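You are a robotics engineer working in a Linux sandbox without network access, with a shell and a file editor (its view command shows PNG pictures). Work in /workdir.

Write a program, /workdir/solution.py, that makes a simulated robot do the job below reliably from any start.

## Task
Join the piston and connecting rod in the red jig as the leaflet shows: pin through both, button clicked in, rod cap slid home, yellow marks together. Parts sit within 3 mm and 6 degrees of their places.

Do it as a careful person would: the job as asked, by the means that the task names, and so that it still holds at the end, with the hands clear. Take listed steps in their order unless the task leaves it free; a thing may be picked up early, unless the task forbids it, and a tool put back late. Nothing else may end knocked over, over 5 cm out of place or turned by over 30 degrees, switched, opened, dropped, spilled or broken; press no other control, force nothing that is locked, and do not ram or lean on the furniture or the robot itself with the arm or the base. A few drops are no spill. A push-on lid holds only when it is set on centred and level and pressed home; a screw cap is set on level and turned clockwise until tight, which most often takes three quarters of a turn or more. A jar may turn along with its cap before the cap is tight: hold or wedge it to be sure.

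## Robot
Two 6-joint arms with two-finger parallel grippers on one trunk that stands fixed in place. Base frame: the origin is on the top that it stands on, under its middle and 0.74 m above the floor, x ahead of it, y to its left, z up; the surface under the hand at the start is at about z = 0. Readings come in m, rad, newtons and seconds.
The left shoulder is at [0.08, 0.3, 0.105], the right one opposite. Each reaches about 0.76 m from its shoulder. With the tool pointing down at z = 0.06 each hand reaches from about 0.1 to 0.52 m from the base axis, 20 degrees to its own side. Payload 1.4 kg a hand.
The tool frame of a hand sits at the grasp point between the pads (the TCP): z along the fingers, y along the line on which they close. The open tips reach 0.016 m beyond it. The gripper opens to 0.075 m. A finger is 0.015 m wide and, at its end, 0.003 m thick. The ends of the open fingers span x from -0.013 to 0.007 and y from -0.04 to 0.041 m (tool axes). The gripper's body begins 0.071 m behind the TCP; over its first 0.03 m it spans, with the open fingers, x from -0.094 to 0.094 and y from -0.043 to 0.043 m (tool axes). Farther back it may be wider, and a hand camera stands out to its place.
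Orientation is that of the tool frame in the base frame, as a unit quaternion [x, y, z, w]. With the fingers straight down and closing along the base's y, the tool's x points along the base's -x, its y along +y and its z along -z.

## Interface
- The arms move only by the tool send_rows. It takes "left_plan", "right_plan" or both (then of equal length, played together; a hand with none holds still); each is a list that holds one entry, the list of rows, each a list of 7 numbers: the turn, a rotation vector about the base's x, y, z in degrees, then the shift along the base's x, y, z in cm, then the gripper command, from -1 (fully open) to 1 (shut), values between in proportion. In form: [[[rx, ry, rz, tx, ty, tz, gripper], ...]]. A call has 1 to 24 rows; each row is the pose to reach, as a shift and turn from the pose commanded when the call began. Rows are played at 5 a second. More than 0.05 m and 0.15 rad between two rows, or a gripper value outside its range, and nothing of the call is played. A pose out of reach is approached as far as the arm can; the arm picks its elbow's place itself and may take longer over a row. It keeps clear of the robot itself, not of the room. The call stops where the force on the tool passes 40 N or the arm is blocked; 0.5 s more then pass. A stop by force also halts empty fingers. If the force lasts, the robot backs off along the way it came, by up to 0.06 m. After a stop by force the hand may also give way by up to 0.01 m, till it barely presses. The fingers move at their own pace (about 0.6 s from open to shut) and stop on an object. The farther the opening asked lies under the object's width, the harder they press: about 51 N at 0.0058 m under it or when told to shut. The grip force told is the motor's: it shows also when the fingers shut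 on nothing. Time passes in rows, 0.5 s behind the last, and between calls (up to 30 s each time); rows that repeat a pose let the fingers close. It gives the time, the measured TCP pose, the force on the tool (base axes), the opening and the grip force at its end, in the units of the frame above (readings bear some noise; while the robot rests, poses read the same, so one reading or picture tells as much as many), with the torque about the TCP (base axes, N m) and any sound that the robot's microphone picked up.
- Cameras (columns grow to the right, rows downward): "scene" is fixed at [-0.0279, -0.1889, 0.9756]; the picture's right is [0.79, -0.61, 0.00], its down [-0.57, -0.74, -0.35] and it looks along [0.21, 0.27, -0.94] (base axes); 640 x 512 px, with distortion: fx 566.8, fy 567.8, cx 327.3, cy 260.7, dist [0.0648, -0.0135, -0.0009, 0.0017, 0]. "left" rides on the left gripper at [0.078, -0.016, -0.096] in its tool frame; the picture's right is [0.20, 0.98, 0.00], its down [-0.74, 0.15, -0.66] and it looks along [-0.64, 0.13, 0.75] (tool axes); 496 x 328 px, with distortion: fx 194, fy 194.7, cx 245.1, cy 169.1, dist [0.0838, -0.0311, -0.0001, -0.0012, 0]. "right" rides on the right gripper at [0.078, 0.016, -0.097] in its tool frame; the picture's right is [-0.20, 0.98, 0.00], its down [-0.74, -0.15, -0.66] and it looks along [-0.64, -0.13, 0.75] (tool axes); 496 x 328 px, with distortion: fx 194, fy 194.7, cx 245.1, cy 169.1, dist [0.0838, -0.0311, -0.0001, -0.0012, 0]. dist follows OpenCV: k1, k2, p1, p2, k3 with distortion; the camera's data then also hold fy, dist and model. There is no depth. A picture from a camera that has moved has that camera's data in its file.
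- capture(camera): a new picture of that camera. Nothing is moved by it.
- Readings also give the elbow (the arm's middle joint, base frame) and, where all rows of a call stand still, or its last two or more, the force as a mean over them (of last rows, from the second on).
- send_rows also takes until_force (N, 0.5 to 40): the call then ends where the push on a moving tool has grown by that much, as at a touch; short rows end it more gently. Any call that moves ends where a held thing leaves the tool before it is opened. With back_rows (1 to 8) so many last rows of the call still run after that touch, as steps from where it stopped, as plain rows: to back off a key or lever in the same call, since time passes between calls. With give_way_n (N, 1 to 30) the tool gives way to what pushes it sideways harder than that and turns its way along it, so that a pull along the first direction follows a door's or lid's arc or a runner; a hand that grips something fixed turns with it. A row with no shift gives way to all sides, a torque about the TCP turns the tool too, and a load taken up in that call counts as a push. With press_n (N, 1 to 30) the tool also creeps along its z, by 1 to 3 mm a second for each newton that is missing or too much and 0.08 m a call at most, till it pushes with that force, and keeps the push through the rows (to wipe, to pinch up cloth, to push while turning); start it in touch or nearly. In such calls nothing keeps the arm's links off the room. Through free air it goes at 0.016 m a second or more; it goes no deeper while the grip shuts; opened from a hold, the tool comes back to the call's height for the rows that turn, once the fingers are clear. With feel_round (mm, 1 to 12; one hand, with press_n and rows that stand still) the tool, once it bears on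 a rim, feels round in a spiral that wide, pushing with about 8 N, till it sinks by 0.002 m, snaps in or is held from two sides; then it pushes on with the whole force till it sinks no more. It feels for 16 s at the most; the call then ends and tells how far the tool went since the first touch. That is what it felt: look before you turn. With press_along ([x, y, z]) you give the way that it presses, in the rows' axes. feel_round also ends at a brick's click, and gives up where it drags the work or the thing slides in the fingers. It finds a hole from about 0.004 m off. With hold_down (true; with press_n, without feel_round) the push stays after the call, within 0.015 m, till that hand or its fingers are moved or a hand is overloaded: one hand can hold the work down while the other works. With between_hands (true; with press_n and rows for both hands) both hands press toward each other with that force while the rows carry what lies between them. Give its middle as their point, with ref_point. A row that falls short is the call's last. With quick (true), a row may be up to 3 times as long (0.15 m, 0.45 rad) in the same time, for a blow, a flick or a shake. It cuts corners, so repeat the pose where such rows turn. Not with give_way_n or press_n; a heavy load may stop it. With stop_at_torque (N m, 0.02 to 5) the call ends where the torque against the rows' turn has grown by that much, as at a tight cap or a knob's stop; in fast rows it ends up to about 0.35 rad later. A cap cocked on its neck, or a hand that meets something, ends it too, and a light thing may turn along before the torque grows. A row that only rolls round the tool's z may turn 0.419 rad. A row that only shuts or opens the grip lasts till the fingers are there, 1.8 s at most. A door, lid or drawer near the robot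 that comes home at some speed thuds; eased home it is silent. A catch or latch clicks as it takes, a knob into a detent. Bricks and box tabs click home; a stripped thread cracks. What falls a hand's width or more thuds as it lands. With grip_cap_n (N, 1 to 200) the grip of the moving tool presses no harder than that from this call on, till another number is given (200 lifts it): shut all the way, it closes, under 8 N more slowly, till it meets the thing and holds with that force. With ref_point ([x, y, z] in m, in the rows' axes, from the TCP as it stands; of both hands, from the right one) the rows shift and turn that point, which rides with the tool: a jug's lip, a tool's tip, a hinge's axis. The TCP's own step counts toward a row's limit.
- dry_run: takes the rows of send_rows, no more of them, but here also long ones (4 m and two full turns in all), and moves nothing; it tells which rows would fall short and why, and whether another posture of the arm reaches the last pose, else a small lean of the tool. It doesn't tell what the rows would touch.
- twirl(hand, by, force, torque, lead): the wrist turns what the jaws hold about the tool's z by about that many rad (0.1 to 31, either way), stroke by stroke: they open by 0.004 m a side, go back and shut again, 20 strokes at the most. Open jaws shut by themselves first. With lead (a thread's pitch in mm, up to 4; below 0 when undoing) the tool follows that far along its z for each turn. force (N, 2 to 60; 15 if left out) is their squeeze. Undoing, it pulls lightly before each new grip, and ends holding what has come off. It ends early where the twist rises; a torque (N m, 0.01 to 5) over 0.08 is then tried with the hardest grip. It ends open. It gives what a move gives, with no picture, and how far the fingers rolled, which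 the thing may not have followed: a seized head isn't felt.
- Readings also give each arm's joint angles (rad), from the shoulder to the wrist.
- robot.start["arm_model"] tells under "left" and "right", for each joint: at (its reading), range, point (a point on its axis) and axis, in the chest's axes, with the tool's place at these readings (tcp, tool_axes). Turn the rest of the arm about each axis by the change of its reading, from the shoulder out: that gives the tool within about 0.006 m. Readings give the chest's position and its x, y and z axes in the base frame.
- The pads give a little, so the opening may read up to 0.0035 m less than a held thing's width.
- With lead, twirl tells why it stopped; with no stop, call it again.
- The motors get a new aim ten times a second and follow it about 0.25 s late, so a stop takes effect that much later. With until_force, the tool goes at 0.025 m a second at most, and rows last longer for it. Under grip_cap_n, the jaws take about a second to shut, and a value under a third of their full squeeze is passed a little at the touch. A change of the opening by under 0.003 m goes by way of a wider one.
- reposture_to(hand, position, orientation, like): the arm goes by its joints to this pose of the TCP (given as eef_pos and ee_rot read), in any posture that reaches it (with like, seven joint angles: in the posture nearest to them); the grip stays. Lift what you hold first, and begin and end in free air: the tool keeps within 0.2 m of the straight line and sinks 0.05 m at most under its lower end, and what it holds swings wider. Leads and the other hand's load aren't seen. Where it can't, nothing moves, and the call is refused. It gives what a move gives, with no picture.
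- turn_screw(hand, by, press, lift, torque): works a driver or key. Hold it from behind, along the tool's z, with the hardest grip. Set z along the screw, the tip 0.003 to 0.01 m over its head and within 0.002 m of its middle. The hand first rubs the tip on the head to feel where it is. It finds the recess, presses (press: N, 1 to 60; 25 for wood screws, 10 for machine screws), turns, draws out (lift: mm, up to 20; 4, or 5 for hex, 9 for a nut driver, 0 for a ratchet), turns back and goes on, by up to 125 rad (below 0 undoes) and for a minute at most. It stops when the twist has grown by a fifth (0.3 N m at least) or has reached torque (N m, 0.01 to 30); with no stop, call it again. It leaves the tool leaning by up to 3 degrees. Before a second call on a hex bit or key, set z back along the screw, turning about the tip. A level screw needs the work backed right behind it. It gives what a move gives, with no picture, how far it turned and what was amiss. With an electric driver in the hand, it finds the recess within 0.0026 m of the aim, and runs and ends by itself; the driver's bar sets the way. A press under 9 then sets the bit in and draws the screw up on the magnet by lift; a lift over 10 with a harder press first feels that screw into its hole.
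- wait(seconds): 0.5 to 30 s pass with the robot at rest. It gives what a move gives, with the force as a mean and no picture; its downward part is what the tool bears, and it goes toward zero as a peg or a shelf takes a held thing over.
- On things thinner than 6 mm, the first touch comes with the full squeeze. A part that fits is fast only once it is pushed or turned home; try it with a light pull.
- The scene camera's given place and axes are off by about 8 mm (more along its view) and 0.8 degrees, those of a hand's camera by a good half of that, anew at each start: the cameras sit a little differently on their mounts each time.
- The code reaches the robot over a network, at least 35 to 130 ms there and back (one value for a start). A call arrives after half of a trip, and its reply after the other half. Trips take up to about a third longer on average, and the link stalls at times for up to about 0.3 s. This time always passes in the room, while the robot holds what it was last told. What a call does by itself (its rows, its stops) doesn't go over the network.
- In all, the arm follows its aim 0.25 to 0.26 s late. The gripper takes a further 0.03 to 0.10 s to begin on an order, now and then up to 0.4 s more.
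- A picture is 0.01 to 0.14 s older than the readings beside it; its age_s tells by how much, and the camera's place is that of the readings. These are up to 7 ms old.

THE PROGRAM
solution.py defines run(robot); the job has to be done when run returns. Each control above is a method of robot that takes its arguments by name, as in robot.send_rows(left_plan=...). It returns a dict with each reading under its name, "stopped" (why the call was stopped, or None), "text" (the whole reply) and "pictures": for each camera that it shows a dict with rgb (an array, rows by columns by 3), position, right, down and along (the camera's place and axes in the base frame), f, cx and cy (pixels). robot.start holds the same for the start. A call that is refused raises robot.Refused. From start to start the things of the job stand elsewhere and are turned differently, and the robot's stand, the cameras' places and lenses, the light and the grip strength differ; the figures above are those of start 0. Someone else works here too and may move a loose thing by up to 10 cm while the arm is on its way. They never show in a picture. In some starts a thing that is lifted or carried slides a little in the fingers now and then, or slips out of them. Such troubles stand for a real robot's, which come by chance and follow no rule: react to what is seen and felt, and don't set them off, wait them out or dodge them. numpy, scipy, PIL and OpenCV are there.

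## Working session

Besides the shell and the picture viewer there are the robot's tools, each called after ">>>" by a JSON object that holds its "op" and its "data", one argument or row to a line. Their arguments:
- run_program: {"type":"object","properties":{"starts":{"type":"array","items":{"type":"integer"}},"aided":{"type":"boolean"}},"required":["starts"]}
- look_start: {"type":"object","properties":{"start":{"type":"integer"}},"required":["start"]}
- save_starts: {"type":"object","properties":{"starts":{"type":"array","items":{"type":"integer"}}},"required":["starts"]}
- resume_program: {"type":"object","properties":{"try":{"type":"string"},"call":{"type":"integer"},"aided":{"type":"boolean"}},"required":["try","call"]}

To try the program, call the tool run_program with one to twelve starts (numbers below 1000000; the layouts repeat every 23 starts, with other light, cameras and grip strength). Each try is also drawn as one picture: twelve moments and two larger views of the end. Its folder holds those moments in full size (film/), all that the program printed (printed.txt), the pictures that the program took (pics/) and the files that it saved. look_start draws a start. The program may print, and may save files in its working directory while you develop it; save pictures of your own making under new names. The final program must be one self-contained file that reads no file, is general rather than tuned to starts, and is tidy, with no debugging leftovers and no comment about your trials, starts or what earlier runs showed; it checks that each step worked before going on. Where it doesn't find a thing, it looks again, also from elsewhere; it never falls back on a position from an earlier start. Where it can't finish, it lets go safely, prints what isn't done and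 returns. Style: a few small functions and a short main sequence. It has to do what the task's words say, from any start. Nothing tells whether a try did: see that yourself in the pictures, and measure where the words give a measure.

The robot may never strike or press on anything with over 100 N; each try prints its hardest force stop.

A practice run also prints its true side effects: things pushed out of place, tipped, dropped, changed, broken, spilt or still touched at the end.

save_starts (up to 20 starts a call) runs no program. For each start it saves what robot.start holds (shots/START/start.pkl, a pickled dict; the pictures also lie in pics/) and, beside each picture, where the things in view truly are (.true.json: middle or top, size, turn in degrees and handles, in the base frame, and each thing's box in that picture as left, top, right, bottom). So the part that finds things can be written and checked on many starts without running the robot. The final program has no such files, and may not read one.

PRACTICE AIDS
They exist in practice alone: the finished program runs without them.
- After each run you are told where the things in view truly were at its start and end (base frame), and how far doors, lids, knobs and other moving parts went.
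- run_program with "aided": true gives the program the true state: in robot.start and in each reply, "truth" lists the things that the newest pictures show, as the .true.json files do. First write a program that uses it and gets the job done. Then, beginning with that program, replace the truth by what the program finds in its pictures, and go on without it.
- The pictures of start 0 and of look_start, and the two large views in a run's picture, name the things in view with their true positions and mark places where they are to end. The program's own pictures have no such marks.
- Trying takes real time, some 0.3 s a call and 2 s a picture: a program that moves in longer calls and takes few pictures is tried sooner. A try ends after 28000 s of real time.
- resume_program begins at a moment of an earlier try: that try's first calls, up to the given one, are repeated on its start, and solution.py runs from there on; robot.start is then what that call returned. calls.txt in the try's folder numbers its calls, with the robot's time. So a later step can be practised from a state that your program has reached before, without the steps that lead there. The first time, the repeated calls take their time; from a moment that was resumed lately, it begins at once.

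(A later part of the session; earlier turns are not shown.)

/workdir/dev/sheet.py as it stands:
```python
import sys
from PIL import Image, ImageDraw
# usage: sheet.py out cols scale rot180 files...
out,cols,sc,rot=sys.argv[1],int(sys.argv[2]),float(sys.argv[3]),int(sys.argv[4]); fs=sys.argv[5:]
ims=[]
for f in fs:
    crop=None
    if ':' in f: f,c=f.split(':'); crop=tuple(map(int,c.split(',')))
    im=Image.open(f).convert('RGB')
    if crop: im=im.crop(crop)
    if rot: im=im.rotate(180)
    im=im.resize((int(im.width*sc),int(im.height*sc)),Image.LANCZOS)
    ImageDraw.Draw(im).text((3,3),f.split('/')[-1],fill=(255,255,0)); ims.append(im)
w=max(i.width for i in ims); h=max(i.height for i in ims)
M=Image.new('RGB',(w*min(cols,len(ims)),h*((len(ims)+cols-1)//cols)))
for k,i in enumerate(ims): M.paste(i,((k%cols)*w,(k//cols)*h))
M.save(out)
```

View /workdir/v/a.png

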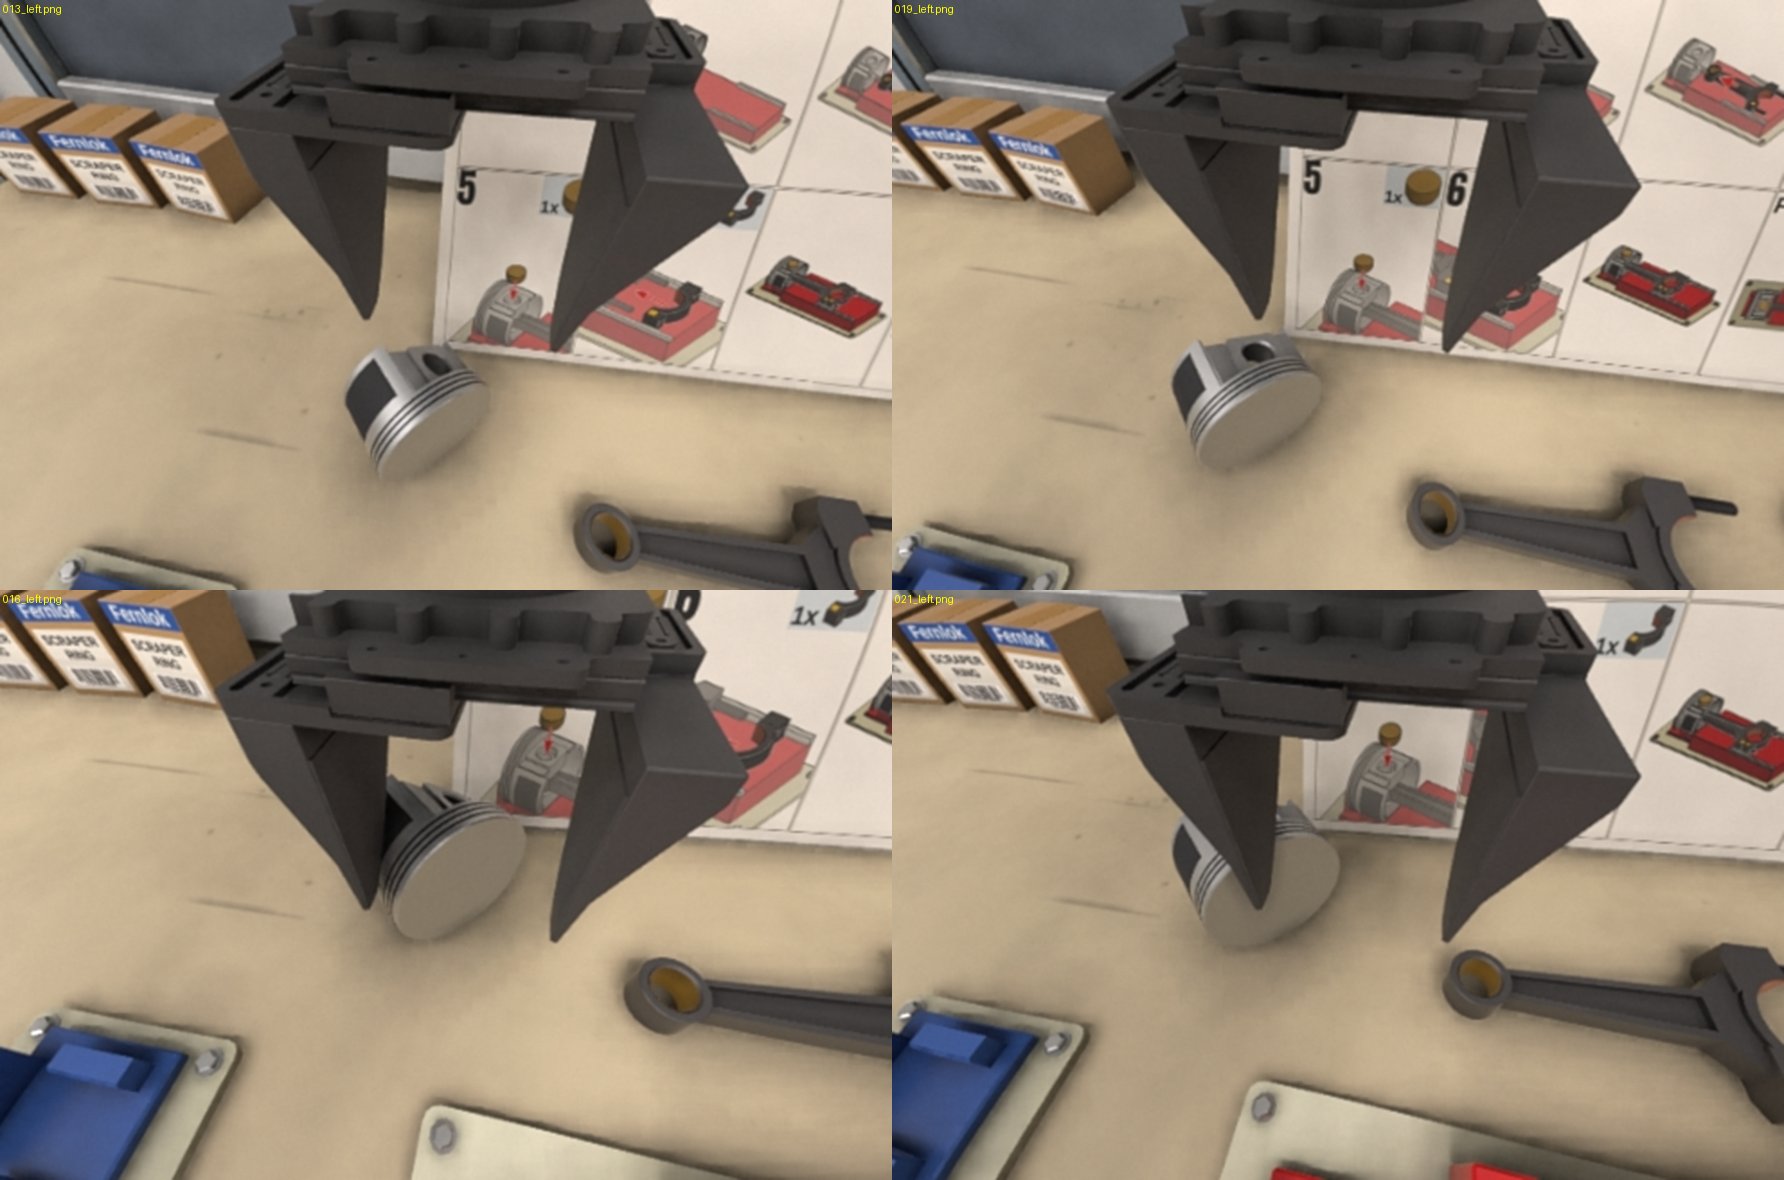

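```bash
cd /workdir; cat > dev/kin.py <<'E'
import numpy as np
from scipy.spatial.transform import Rotation as Rot
J6=[0,1,3,4,5,6]
def rotv(v):
    a=np.linalg.norm(v)
    if a<1e-12: return np.eye(3)
    k=np.asarray(v)/a; K=np.array([[0,-k[2],k[1]],[k[2],0,-k[0]],[-k[1],k[0],0]])
    return np.eye(3)+np.sin(a)*K+(1-np.cos(a))*K@K
def logr(R): return Rot.from_matrix(R).as_rotvec()
def pose(R,p):
    T=np.eye(4); T[:3,:3]=R; T[:3,3]=p; return T
class Kin:
    def __init__(s,start,name):
        m=start['arm_model'][name]; c=np.array(start['chest position'])
        s.at=np.array(m['at'])[J6]; s.lim=np.array(m['range'])[J6]
        s.pt=np.array(m['point'])[J6]+c; s.ax=np.array(m['axis'])[J6]; s.ax/=np.linalg.norm(s.ax,axis=1)[:,None]
        s.T0=pose(Rot.from_matrix(np.array(m['tool_axes']).T).as_matrix(),np.array(m['tcp'])+c)
    def fk(s,q,jac=False):
        R=np.eye(3); t=np.zeros(3); A=[];P=[]
        for i in range(6):
            A.append(R@s.ax[i]); P.append(R@s.pt[i]+t)
            Ri=rotv(s.ax[i]*(q[i]-s.at[i])); t=t+R@(s.pt[i]-Ri@s.pt[i]); R=R@Ri
        T=pose(R,t)@s.T0
        if not jac: return T
        A=np.array(A);P=np.array(P)
        return T,np.vstack([np.cross(A,T[:3,3]-P).T,A.T])
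    def ik(s,T,q):
        q=np.array(q,float)
        for _ in range(60):
            F,J=s.fk(q,True); e=np.r_[T[:3,3]-F[:3,3],logr(T[:3,:3]@F[:3,:3].T)]
            if np.abs(e).max()<1e-7: return q
            d=np.linalg.solve(J.T@J+1e-6*np.eye(6),J.T@e); q+=d*min(1,0.3/np.abs(d).max())
        return None
E
cat > dev/t1.py <<'E'
import pickle,re,sys; sys.path.insert(0,'dev')
from kin import *
np.set_printoptions(precision=4,suppress=True,linewidth=150)
st=pickle.load(open('shots/12/start.pkl','rb')); K=Kin(st,'left')
t=open('runs/004_start12/printed.txt').read()
g=lambda k:[np.array(eval(x)) for x in re.findall('^'+k+r': (\[.*\])',t,re.M)]
for p,r,q in list(zip(g('left_eef_pos'),g('left_ee_rot'),g('left_joint angles')))[:5]:
    T=K.fk(q[J6]); print((T[:3,3]-p)*1000, logr(T[:3,:3]@Rot.from_quat(r).as_matrix().T))
D=np.diag([-1,1,-1.])
for tilt in (0,10,20,30):
  out=[]
  for r in np.arange(0.08,0.6,0.04):
    q=K.at; zs=[]
    for z in np.arange(0.0,0.45,0.005):
        qq=K.ik(pose(rotv([0,-np.radians(tilt),0])@D,[0.06+r,0.3,z]),q)
        if qq is not None:
            q=qq
            if (q>K.lim[:,0]).all() and (q<K.lim[:,1]).all(): zs.append(z)
    out.append(f"{r:.2f}:{min(zs):.2f}-{max(zs):.3f}" if zs else f"{r:.2f}:-")
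  print(tilt,' '.join(out))
E
python3 dev/t1.py
```

```text
[-0.0024  0.2928  0.2146] [ 0.0011 -0.0007  0.0005]
[ 0.0293 -0.0354  0.0256] [ 0.0017  0.0013 -0.0025]
[ 0.3032 -0.2876  0.0466] [ 0.0016 -0.001  -0.0009]
[ 0.2356  0.2263 -0.0019] [-0.001   0.0007  0.0014]
[ 0.4084 -0.0064  0.4972] [-0.0001 -0.0019  0.0002]
0 0.08:0.00-0.135 0.12:0.00-0.155 0.16:0.00-0.170 0.20:0.00-0.175 0.24:0.00-0.175 0.28:0.00-0.170 0.32:0.00-0.160 0.36:0.00-0.140 0.40:0.00-0.110 0.44:0.00-0.065 0.48:- 0.52:- 0.56:-
10 0.08:0.00-0.150 0.12:0.00-0.180 0.16:0.00-0.200 0.20:0.00-0.210 0.24:0.00-0.215 0.28:0.00-0.215 0.32:0.00-0.205 0.36:0.00-0.195 0.40:0.00-0.170 0.44:0.00-0.140 0.48:0.00-0.085 0.52:- 0.56:-
20 0.08:0.00-0.170 0.12:0.00-0.210 0.16:0.00-0.230 0.20:0.00-0.250 0.24:0.00-0.255 0.28:0.00-0.260 0.32:0.00-0.255 0.36:0.00-0.245 0.40:0.00-0.225 0.44:0.00-0.200 0.48:0.00-0.160 0.52:0.00-0.100 0.56:-
30 0.08:0.00-0.200 0.12:0.00-0.240 0.16:0.00-0.270 0.20:0.00-0.290 0.24:0.00-0.300 0.28:0.00-0.305 0.32:0.00-0.305 0.36:0.00-0.295 0.40:0.00-0.280 0.44:0.00-0.260 0.48:0.00-0.225 0.52:0.00-0.175 0.56:0.00-0.110
```

```bash
cd /workdir; cat > dev/arm0.py <<'E'
import numpy as np, pickle
from kin import *
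np.set_printoptions(precision=4,suppress=True,linewidth=170)
DOWN=np.diag([-1,1,-1.])
class Arm:
    def __init__(s,robot,name,start=None):
        s.r=robot; s.n=name; s.K=Kin(start or robot.start,name); s.take(robot.start); s.cmd=s.q.copy(); s.g=-1; s.log=[]
    def take(s,r):
        s.rep=r; n=s.n
        s.q=np.array(r[n+'_joint angles'])[J6]
        s.T=pose(Rot.from_quat(r[n+'_ee_rot']).as_matrix(),r[n+'_eef_pos'])
        s.w=np.r_[r[n+'_contact_force'],r[n+'_torque']]
        s.tau=s.K.fk(s.q,True)[1].T@s.w
    def rows(s,qs,**kw):
        for k in range(0,len(qs),24):
            T0=s.K.fk(s.cmd); rows=[]
            for q in qs[k:k+24]:
                T=s.K.fk(q); rows.append([*np.degrees(logr(T[:3,:3]@T0[:3,:3].T)),*(100*(T[:3,3]-T0[:3,3])),s.g])
            r=s.r.send_rows(**{s.n+'_plan':[rows]},**kw); s.take(r); s.cmd=np.array(q)
            for key in r:
                if 'reach' in key: print('!!',key,r[key])
            if r['stopped']: print('stopped',r['stopped'])
            s.log.append((r['time_s'],s.cmd.copy(),s.q.copy(),s.tau.copy(),s.T.copy()))
    def goq(s,q,step=0.07,hold=0,**kw):
        n=int(max(1,np.ceil(np.abs(q-s.cmd).max()/step)))
        s.rows([s.cmd+(q-s.cmd)*(i+1)/n for i in range(n)]+[q]*hold,**kw)
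E
cat > solution.py <<'E'
import sys; sys.path.insert(0,'/workdir/dev')
from arm0 import *
def run(robot):
    A=Arm(robot,'right')
    A.goq(A.K.ik(pose(rotv([0,-.35,0])@DOWN,[0.40,-0.3,0.17]),A.q),0.05)
    q0=A.K.ik(pose(rotv([0,-.35,0])@DOWN,[0.32,-0.3,0.17]),A.q)
    A.goq(q0,0.05)
    # all joints at once, slow triangle
    for d in list(np.arange(0,0.06,0.005))+list(np.arange(0.06,-0.06,-0.005))+list(np.arange(-0.06,0.001,0.005)):
        A.goq(q0+d*np.array([1,1,-1,1.5,1.5,1.5]))
    for i in range(4): A.goq(q0,hold=5)
    for d in (0.05,0,-0.05,0,0.1,0,-0.1,0):
        A.goq(q0+d*np.array([1,1,-1,1.,1.,1.]),0.05)
        A.goq(A.cmd)
    pickle.dump((q0,A.log),open('log.pkl','wb'))
E
```

```text
(no output)
```

>>> {"op": "run_program", "data": {
  "starts": [12]
}}

```text
start 12: the program ran to its end; ended at 68 s after 71 calls; force stops 0; side effects: none; picture: runs/005_start12/film.png
truly, at the start (base frame, m): piston middle [0.402, 0.256, 0.038], turned 36.0 degrees; connecting rod middle [0.378, 0.017, 0.01], turned -88.0 degrees; gudgeon pin middle [0.304, -0.181, 0.024], turned 15.0 degrees; rod cap middle [0.399, -0.152, 0.01], turned -28.0 degrees; pin button middle [0.25, -0.15, 0.008], turned -148.0 degrees; rod nut carton middle [0.613, -0.399, 0.027], turned -88.0 degrees; scraper ring carton middle [0.623, 0.489, 0.04], turned -96.0 degrees; leaflet middle [0.588, 0.014, 0.133], turned -86.0 degrees; rod nut carton middle [0.608, -0.575, 0.027], turned -86.0 degrees; scraper ring carton middle [0.623, 0.582, 0.04], turned -86.0 degrees; scraper ring carton middle [0.62, 0.675, 0.04], turned -87.0 degrees
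truly, at the end (base frame, m): piston middle [0.402, 0.256, 0.038], turned 36.0 degrees; connecting rod middle [0.378, 0.017, 0.01], turned -88.0 degrees; gudgeon pin middle [0.304, -0.181, 0.024], turned 15.0 degrees; rod cap middle [0.399, -0.152, 0.01], turned -28.0 degrees; pin button middle [0.25, -0.15, 0.008], turned -148.0 degrees; scraper ring carton middle [0.623, 0.489, 0.04], turned -96.0 degrees; leaflet middle [0.588, 0.014, 0.133], turned -86.0 degrees; rod nut carton middle [0.613, -0.399, 0.027], turned -88.0 degrees; scraper ring carton middle [0.623, 0.582, 0.04], turned -86.0 degrees; rod nut carton middle [0.624, -0.487, 0.027], turned -87.0 degrees; rod nut carton middle [0.608, -0.575, 0.027], turned -86.0 degrees; scraper ring carton middle [0.62, 0.675, 0.04], turned -87.0 degrees
```

```bash
cd /workdir; python3 -c "import matplotlib" 2>&1; cat > dev/plot.py <<'E'
import numpy as np, cv2
COL=[(200,0,0),(0,0,220),(0,150,0),(0,140,220),(180,0,180),(120,120,0)]
def panel(series,title='',size=(520,340),dots=True):
    W,H=size; im=np.full((H,W,3),255,np.uint8)
    X=np.concatenate([np.asarray(s[0],float) for s in series]);Y=np.concatenate([np.asarray(s[1],float) for s in series])
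    x0,x1,y0,y1=np.nanmin(X),np.nanmax(X)+1e-9,np.nanmin(Y),np.nanmax(Y)+1e-9
    f=lambda x,y:(int(50+(x-x0)/(x1-x0)*(W-60)),int(H-20-(y-y0)/(y1-y0)*(H-40)))
    def ticks(a,b):
        st=10**np.floor(np.log10((b-a)/4)); st*=[1,2,5][int(np.searchsorted([2,5],(b-a)/4/st))]
        return np.arange(np.ceil(a/st)*st,b,st)
    for t in ticks(x0,x1): cv2.line(im,f(t,y0),f(t,y1),(225,)*3); cv2.putText(im,f'{t:.4g}' if abs(t)>1e-9 else '0',(f(t,y0)[0]-10,H-5),0,.35,(0,0,0))
    for t in ticks(y0,y1): cv2.line(im,f(x0,t),f(x1,t),(225,)*3); cv2.putText(im,f'{t:.4g}' if abs(t)>1e-9 else '0',(2,f(x0,t)[1]+3),0,.35,(0,0,0))
    for s,c in zip(series,COL*5):
        P=[f(x,y) for x,y in zip(s[0],s[1]) if np.isfinite(x+y)]
        if len(s)<3:
            for a,b in zip(P,P[1:]): cv2.line(im,a,b,c,1,16)
        if dots:
            for a in P: cv2.circle(im,a,2,c,-1)
    cv2.putText(im,title,(60,14),0,.45,(0,0,0)); return im
def grid(ims,cols,out):
    ims=list(ims)
    while len(ims)%cols: ims.append(np.zeros_like(ims[0]))
    cv2.imwrite(out,np.vstack([np.hstack(ims[i:i+cols]) for i in range(0,len(ims),cols)]))
E
cat > dev/t2.py <<'E'
import pickle,sys; sys.path.insert(0,'dev')
from plot import *
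np.set_printoptions(precision=3,suppress=True,linewidth=150)
q0,log=pickle.load(open('runs/005_start12/log.pkl','rb'))
C=np.array([l[1] for l in log])-q0;Q=np.array([l[2] for l in log])-q0;Tau=np.array([l[3] for l in log])
n=np.arange(len(C))
grid([panel([(n[1:],C[1:,j]*1000),(n[1:],Q[1:,j]*1000),(n[1:],(C-Q)[1:,j]*1000)],f'joint {j+1}') for j in range(6)],3,'v/a.png')
for j in range(6):
    e=(C-Q)[:,j]; p=np.polyfit(e,Tau[:,j],1); print(j,p,np.std(Tau[:,j]-np.polyval(p,e)))
E
python3 dev/t2.py
```

```text
Traceback (most recent call last):
  File "<string>", line 1, in <module>
    import matplotlib
ModuleNotFoundError: No module named 'matplotlib'
0 [-38.125   0.023] 0.17820656057005418
1 [36.775  0.181] 0.22729004253342003
2 [-103.98    -0.241] 0.401557890816271
3 [44.136 -0.121] 0.40742073829045977
4 [ 6.38  -0.016] 0.1283445661355755
5 [-9.309 -0.006] 0.04386453099404112
```

View /workdir/v/a.png

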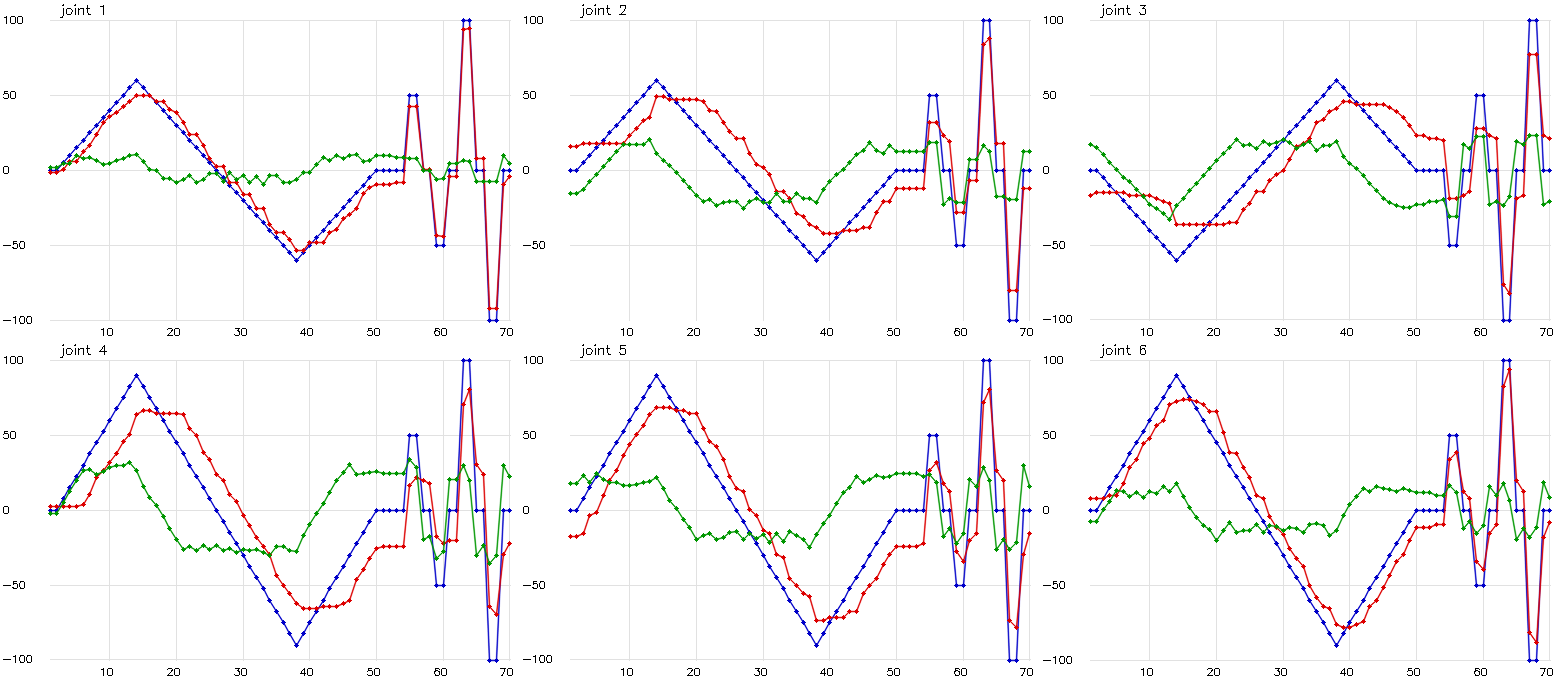

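```bash
cd /workdir; cat > dev/t2.py <<'E'
import pickle,sys; sys.path.insert(0,'dev')
from plot import *
from kin import *
np.set_printoptions(precision=3,suppress=True,linewidth=150)
q0,log=pickle.load(open('runs/005_start12/log.pkl','rb'))
K=Kin(pickle.load(open('shots/12/start.pkl','rb')),'right')
C=np.array([l[1] for l in log]);Q=np.array([l[2] for l in log]);Tau=np.array([l[3] for l in log])
Js=[K.fk(q,True)[1] for q in Q]
W=np.array([np.linalg.solve(J.T,t) for J,t in zip(Js,Tau)])
E=C-Q
kp=np.array([80,80,80,10,10,10.])
P=np.array([-np.linalg.solve(J.T,kp*e) for J,e in zip(Js,E)])
n=np.arange(len(C))
grid([panel([(n,W[:,j]),(n,P[:,j])],f'w {j+1} blue read, red model') for j in range(6)],3,'v/a.png')
for j in range(6):
    X=np.c_[E,np.ones(len(E))]; p=np.linalg.lstsq(X,Tau[:,j],rcond=None)[0]; print(j,p,np.std(Tau[:,j]-X@p))
E
python3 dev/t2.py
```

```text
0 [  8.675 -11.78   -6.594  -5.797   0.96  -11.555  -0.095] 0.14135561817269943
1 [  2.51   -5.18  -38.664  -5.704   0.33    5.805  -0.052] 0.17582083667120965
2 [  8.114  31.774 -82.865 -10.866   6.73    0.22   -0.11 ] 0.3871668347206179
3 [ 11.468  32.599 -38.144  -4.501  -0.783  -4.16   -0.045] 0.23389895511215447
4 [-3.278  3.557  0.765  2.842 -3.829  9.969  0.034] 0.09771467752686946
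5 [ 4.598 -3.793 -1.337 -1.504 -0.195 -5.945 -0.029] 0.037270345007890573
```

View /workdir/v/a.png

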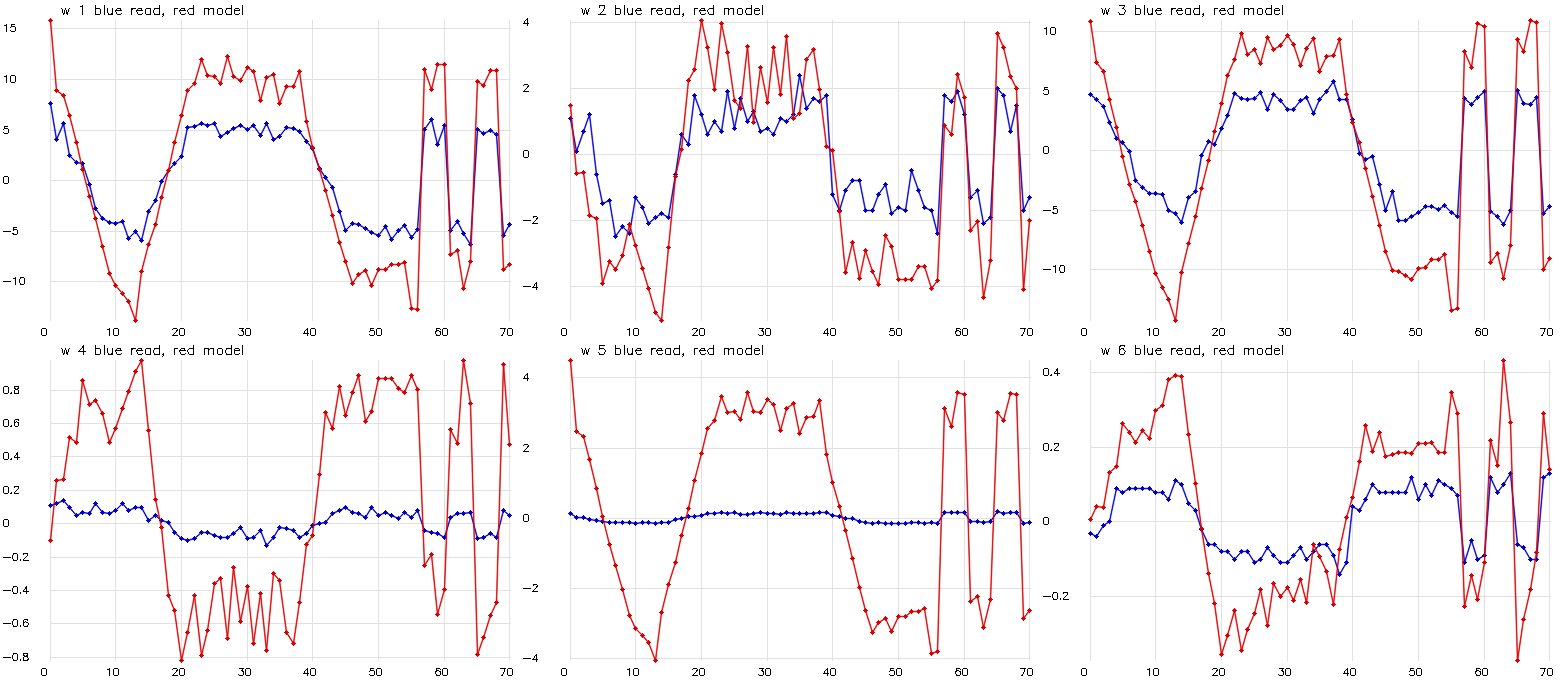

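```bash
cd /workdir; cat >> dev/arm0.py <<'E'
    def go(s,T,step=0.07,comp=True):
        q=s.K.ik(T,s.cmd)
        if q is None or (q<s.K.lim[:,0]+.035).any() or (q>s.K.lim[:,1]-.035).any(): print('no ik',T[:3,3],q); return False
        D=np.array([7,19,20,26,20,13])*1e-3
        s.goq(q+(D*np.clip((q-s.q)/0.01,-1,1) if comp else 0),step); return True
    def snap(s,tag=''):
        c=s.r.capture(camera=s.n); p=c['pictures'][s.n]
        s.shots=getattr(s,'shots',[]); s.shots.append(dict(p,T=s.T.copy(),q=s.q.copy(),cmd=s.cmd.copy(),tag=tag,truth=c.get('truth'),width=s.rep[s.n+'_gripper_width'])); return p
def tool(p,az=0,tilt=0,roll=0):
    "tool pointing down, leaned outward by tilt toward azimuth az, rolled about its own z (degrees)"
    return pose(rotv([0,0,np.radians(az)])@rotv([0,-np.radians(tilt),0])@DOWN@rotv([0,0,np.radians(roll)]),p)
E
cat > solution.py <<'E'
import sys; sys.path.insert(0,'/workdir/dev')
from arm0 import *
def run(robot):
    for n,ys in (('left',(0.16,0.07)),('right',(-0.12,-0.03))):
        A=Arm(robot,n); sg=1 if n=='left' else -1
        A.go(tool([0.40,0.3*sg,0.22],0,45))
        for y in ys:
            for p in ([0.555,y,0.245],[0.49,y,0.135]):
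                A.go(tool([0.44,y,0.24],0,45))
                A.go(tool(p,0,45)); A.snap()
        A.go(tool([0.44,y,0.24],0,45))
        A.go(tool([0.40,0.3*sg,0.22],0,45))
E
```

```text
(no output)
```

>>> {"op": "run_program", "data": {
  "starts": [12],
  "aided": true
}}

```text
start 12: the program ran to its end; ended at 47 s after 28 calls; force stops 0; side effects: none; picture: runs/006_start12/film.png
truly, at the start (base frame, m): piston middle [0.402, 0.256, 0.038], turned 36.0 degrees; connecting rod middle [0.378, 0.017, 0.01], turned -88.0 degrees; gudgeon pin middle [0.304, -0.181, 0.024], turned 15.0 degrees; rod cap middle [0.399, -0.152, 0.01], turned -28.0 degrees; pin button middle [0.25, -0.15, 0.008], turned -148.0 degrees; rod nut carton middle [0.613, -0.399, 0.027], turned -88.0 degrees; scraper ring carton middle [0.623, 0.489, 0.04], turned -96.0 degrees; leaflet middle [0.588, 0.014, 0.133], turned -86.0 degrees; rod nut carton middle [0.608, -0.575, 0.027], turned -86.0 degrees; scraper ring carton middle [0.623, 0.582, 0.04], turned -86.0 degrees; scraper ring carton middle [0.62, 0.675, 0.04], turned -87.0 degrees
truly, at the end (base frame, m): piston middle [0.438, 0.187, 0.038], turned 70.0 degrees; connecting rod middle [0.378, 0.017, 0.01], turned -88.0 degrees; gudgeon pin middle [0.304, -0.181, 0.024], turned 15.0 degrees; rod cap middle [0.399, -0.152, 0.01], turned -28.0 degrees; pin button middle [0.25, -0.15, 0.008], turned -148.0 degrees; rod nut carton middle [0.613, -0.399, 0.027], turned -88.0 degrees; scraper ring carton middle [0.623, 0.489, 0.04], turned -96.0 degrees; rod nut carton middle [0.624, -0.487, 0.027], turned -87.0 degrees; leaflet middle [0.588, 0.014, 0.133], turned -86.0 degrees; rod nut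 carton middle [0.608, -0.575, 0.027], turned -86.0 degrees; scraper ring carton middle [0.623, 0.582, 0.04], turned -86.0 degrees
no ik [0.555 0.07  0.245] None
no ik [ 0.555 -0.03   0.245] None
```

```bash
cd /workdir; P=runs/006_start12/pics; python3 dev/sheet.py v/a.png 3 1.3 1 $(ls $P/*.png | grep -v 000_)
```

```text
(no output)
```

View /workdir/v/a.png

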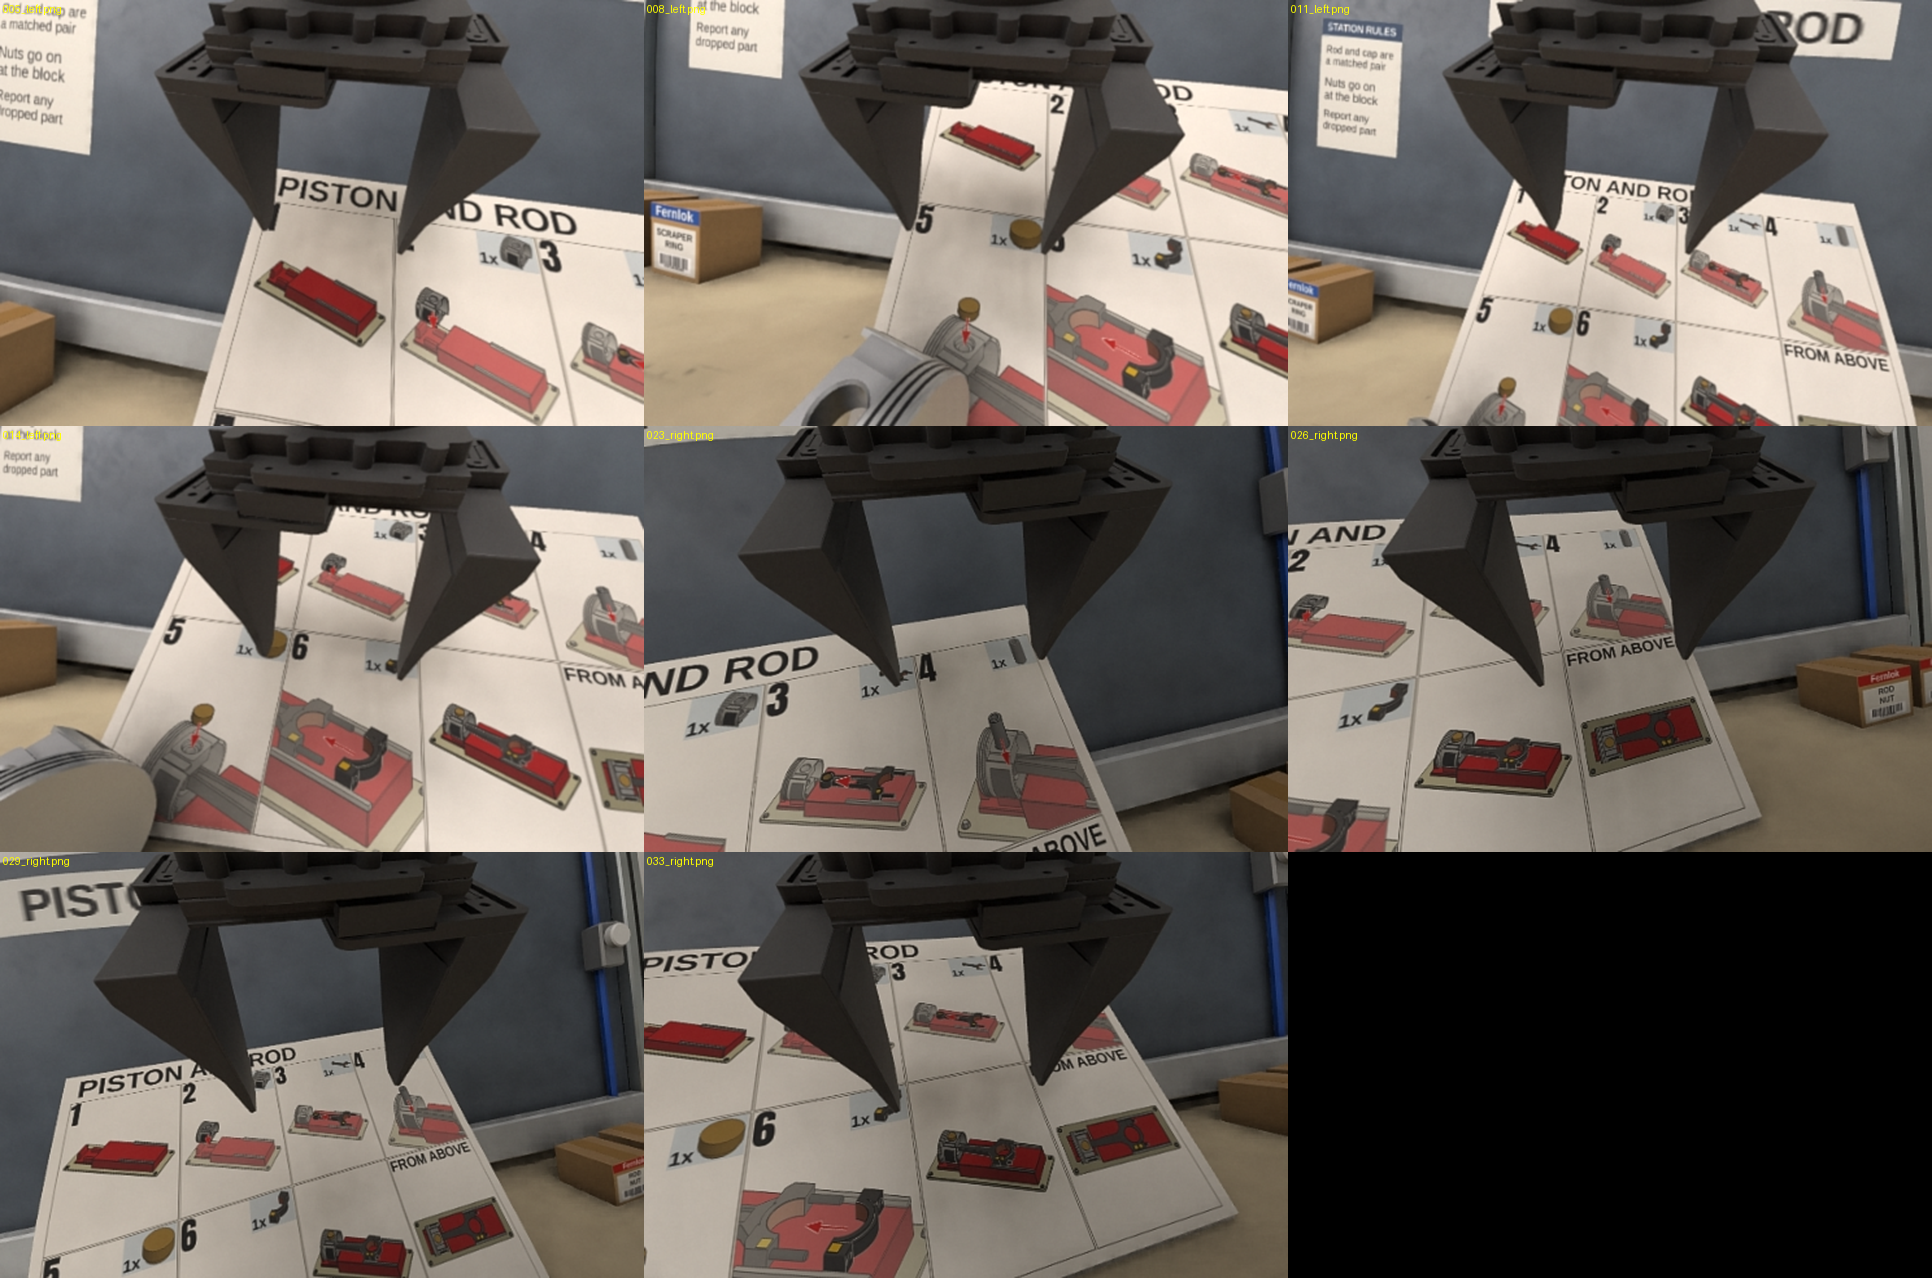

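```bash
cd /workdir; P=runs/006_start12/pics; python3 dev/sheet.py v/a.png 3 4 1 $P/005_left.png:40,0,200,120 $P/008_left.png:180,0,340,120 $P/014_left.png:250,0,410,120 $P/023_right.png:270,0,430,120 $P/023_right.png:130,0,290,120 $P/026_right.png:130,20,290,140
```

```text
(no output)
```

View /workdir/v/a.png

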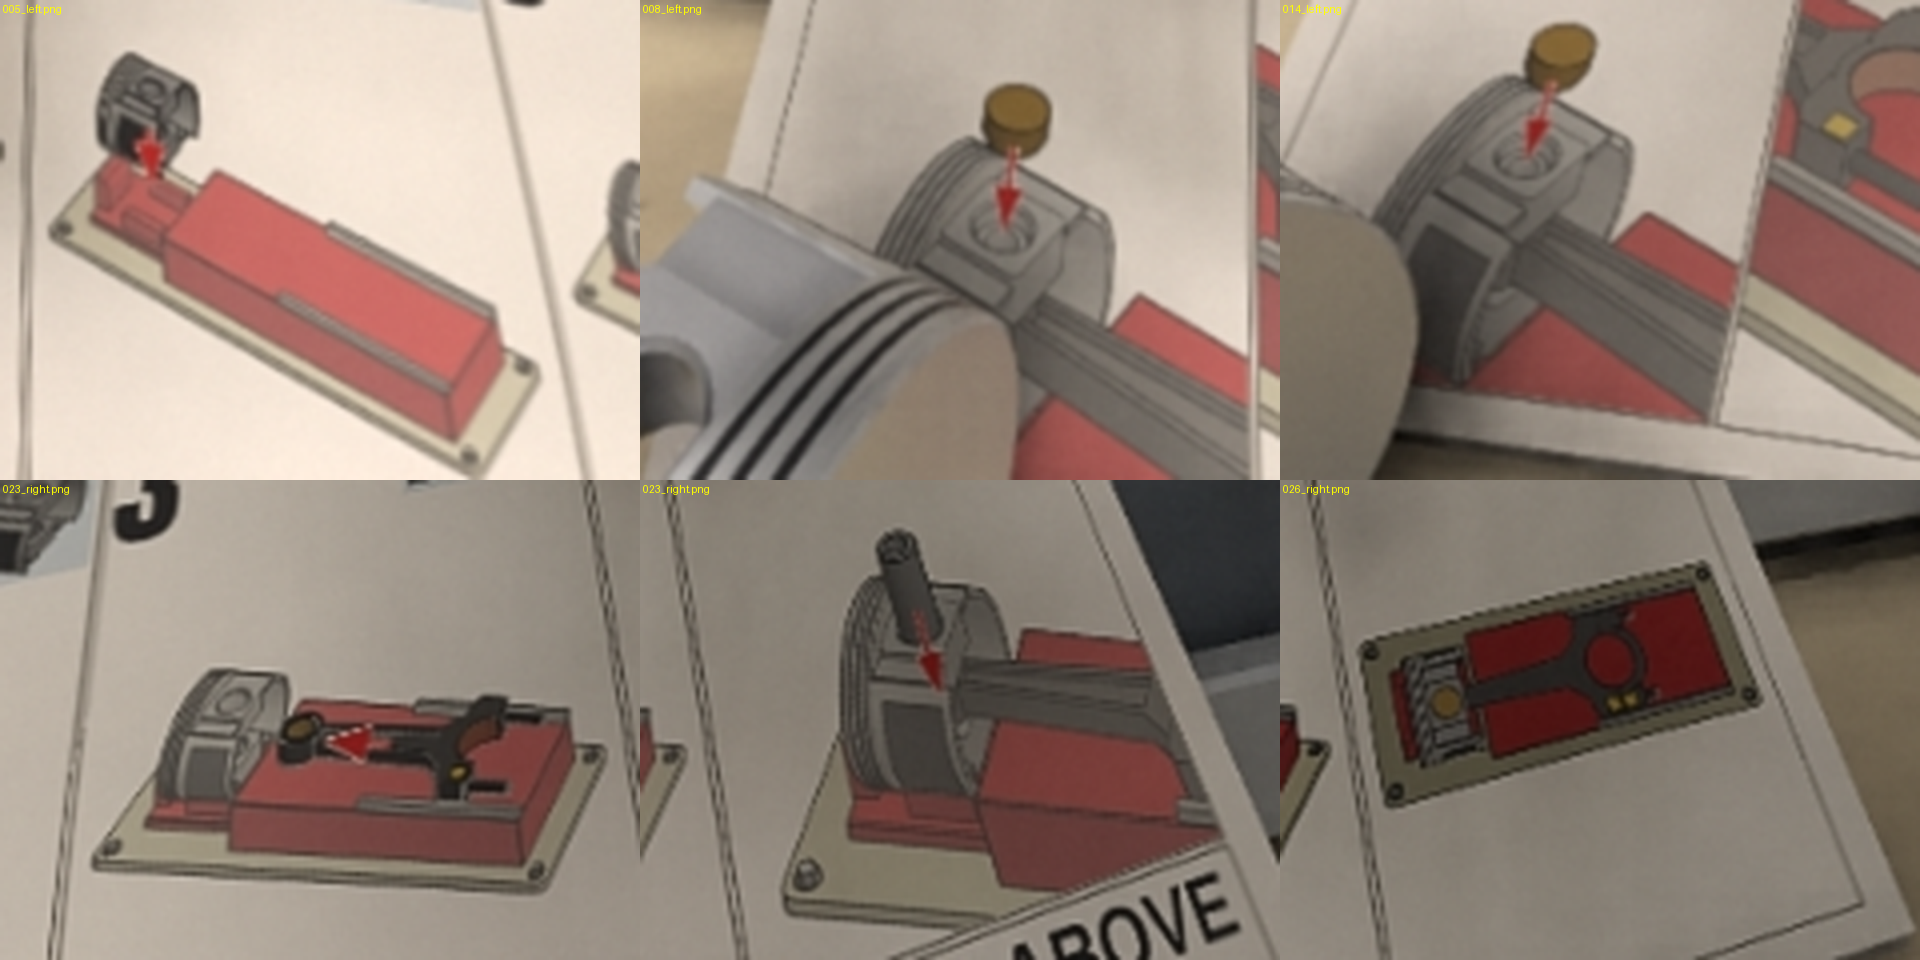

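```bash
cd /workdir
cat >> dev/arm0.py <<'E'
def truth(start,name):
    for t in start['truth']['things'] if isinstance(start['truth'],dict) else start['truth']:
        if t['name']==name: return t
def view(A,P,az,tilt,dist,off=22):
    "camera looks at P, which appears off degrees above the picture's middle"
    R=tool([0,0,0],az,tilt)[:3,:3]; sg=1 if A.n=='left' else -1
    c=np.array([.078,-.016*sg,-.096]); al=np.array([-.64,.13*sg,.75]); dn=np.array([-.74,.15*sg,-.66])
    d=np.cos(np.radians(off))*al-np.sin(np.radians(off))*dn
    return pose(R,np.array(P)-R@(c+dist*d))
def travel(A,T,zs=0.16):
    p=A.K.fk(A.cmd); 
    for X in (p,T):
        if X[2,3]<zs-0.01:
            for tl in (0,10,20,30):
                U=X.copy(); U[2,3]=zs
                r=U[:3,3]-A.K.pt[0]; a=np.array([r[1],-r[0],0]); a/=np.linalg.norm(a)
                U[:3,:3]=rotv(a*np.radians(tl))@U[:3,:3]
                q=A.K.ik(U,A.cmd)
                if q is not None and (q>A.K.lim[:,0]+.04).all() and (q<A.K.lim[:,1]-.04).all(): A.goq(q,0.09); break
    return A.go(T)
def okq(A,T):
    q=A.K.ik(T,A.cmd)
    return q is not None and (q>A.K.lim[:,0]+.07).all() and (q<A.K.lim[:,1]-.07).all()
E
cat > solution.py <<'E'
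import sys; sys.path.insert(0,'/workdir/dev')
from arm0 import *
def orbit(A,P,zmin,azs,tilts=(-15,10,35),dmin=0.09):
    for az in azs:
        for tilt in tilts:
            for dist in np.arange(dmin,0.26,0.01):
                T=view(A,P,az,tilt,dist)
                cam=T[:3,3]+T[:3,:3]@[.078,0,-.096]
                if T[2,3]>zmin and cam[2]>zmin+0.03: break
            if T[0,3]<0.45 and okq(A,T):
                if T[2,3]>0.1 and A.T[2,3]>0.1: A.go(T)
                else: travel(A,T,0.13)
                A.snap((P,az,tilt))
def run(robot):
    L=Arm(robot,'left'); R=Arm(robot,'right')
    c=lambda n: truth(robot.start,n)['centre']
    travel(L,tool([.33,.33,.2],0,20))
    orbit(L,[0.262,0.13,0.02],0.105,(-120,-70,-20,30))
    orbit(L,[0.255,0.0,0.04],0.105,(-100,-20),(-15,10),0.17)
    orbit(L,c('connecting rod'),0.08,(-100,-60,-20),(-15,10))
    travel(L,tool([.33,.36,.2],0,20))
    orbit(R,c('rod cap'),0.06,(10,60,110),(-10,30))
    orbit(R,c('pin button'),0.075,(10,110),(0,35))
    orbit(R,c('gudgeon pin'),0.075,(10,60),(0,35))
    orbit(R,[0.255,0.0,0.04],0.105,(20,90,130),(-15,10),0.15)
    orbit(R,[0.262,0.10,0.02],0.105,(80,),(0,30),0.15)
    pickle.dump((L.shots,R.shots),open('shots.pkl','wb'))
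E
```

```text
(no output)
```

>>> {"op": "run_program", "data": {
  "starts": [12],
  "aided": true
}}

```text
start 12: the program crashed; ended at 78 s after 50 calls; force stops 0; side effects: none; picture: runs/007_start12/film.png
truly, at the start (base frame, m): piston middle [0.402, 0.256, 0.038], turned 36.0 degrees; connecting rod middle [0.378, 0.017, 0.01], turned -88.0 degrees; gudgeon pin middle [0.304, -0.181, 0.024], turned 15.0 degrees; rod cap middle [0.399, -0.152, 0.01], turned -28.0 degrees; pin button middle [0.25, -0.15, 0.008], turned -148.0 degrees; rod nut carton middle [0.613, -0.399, 0.027], turned -88.0 degrees; scraper ring carton middle [0.623, 0.489, 0.04], turned -96.0 degrees; leaflet middle [0.588, 0.014, 0.133], turned -86.0 degrees; rod nut carton middle [0.608, -0.575, 0.027], turned -86.0 degrees; scraper ring carton middle [0.623, 0.582, 0.04], turned -86.0 degrees; scraper ring carton middle [0.62, 0.675, 0.04], turned -87.0 degrees
truly, at the end (base frame, m): piston middle [0.402, 0.256, 0.038], turned 36.0 degrees; connecting rod middle [0.378, 0.017, 0.01], turned -88.0 degrees; gudgeon pin middle [0.304, -0.181, 0.024], turned 15.0 degrees; rod cap middle [0.399, -0.152, 0.01], turned -28.0 degrees; pin button middle [0.25, -0.15, 0.008], turned -148.0 degrees; leaflet middle [0.588, 0.014, 0.133], turned -86.0 degrees; rod nut carton middle [0.613, -0.399, 0.027], turned -88.0 degrees; scraper ring carton middle [0.623, 0.489, 0.04], turned -96.0 degrees; scraper ring carton middle [0.623, 0.582, 0.04], turned -86.0 degrees; rod nut carton middle [0.624, -0.487, 0.027], turned -87.0 degrees
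Traceback (most recent call last):
  File "solution.py", line 22, in run
    orbit(R,c('rod cap'),0.06,(10,60,110),(-10,30))
    ~~~~~^^^^^^^^^^^^^^^^^^^^^^^^^^^^^^^^^^^^^^^^^^
  File "solution.py", line 12, in orbit
    else: travel(A,T,0.13)
          ~~~~~~^^^^^^^^^^
  File "/workdir/dev/arm0.py", line 56, in travel
    if q is not None and (q>A.K.lim[:,0]+.04).all() and (q<A.K.lim[:,1]-.04).all(): A.goq(q,0.09); break
                                                                                    ~~~~~^^^^^^^^
  File "/workdir/dev/arm0.py", line 26, in goq
    s.rows([s.cmd+(q-s.cmd)*(i+1)/n for i in range(n)]+[q]*hold,**kw)
    ~~~~~~^^^^^^^^^^^^^^^^^^^^^^^^^^^^^^^^^^^^^^^^^^^^^^^^^^^^^^^^^^^
  File "/workdir/dev/arm0.py", line 19, in rows
    r=s.r.send_rows(**{s.n+'_plan':[rows]},**kw); s.take(r); s.cmd=np.array(q)
Refused: row 3 steps farther than a row can; nothing moved
```

```bash
cd /workdir; python3 - <<'E'
s=open('dev/arm0.py').read()
s=s.replace("""        n=int(max(1,np.ceil(np.abs(q-s.cmd).max()/step)))
""","""        n=int(max(1,np.ceil(np.abs(q-s.cmd).max()/step)))
        while True:
            Ts=[s.K.fk(s.cmd+(q-s.cmd)*i/n) for i in range(n+1)]
            if all(np.linalg.norm(a[:3,3]-b[:3,3])<.045 and np.linalg.norm(logr(a[:3,:3].T@b[:3,:3]))<.14 for a,b in zip(Ts,Ts[1:])): break
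            n+=1+n//5
""")
open('dev/arm0.py','w').write(s)
E
P=runs/007_start12/pics; ls $P/*.png | grep -v 000_ | wc -l;  python3 dev/sheet.py v/a.png 4 1 1 $(ls $P/*.png | grep -v 000_| head -16)
```

```text
17
```

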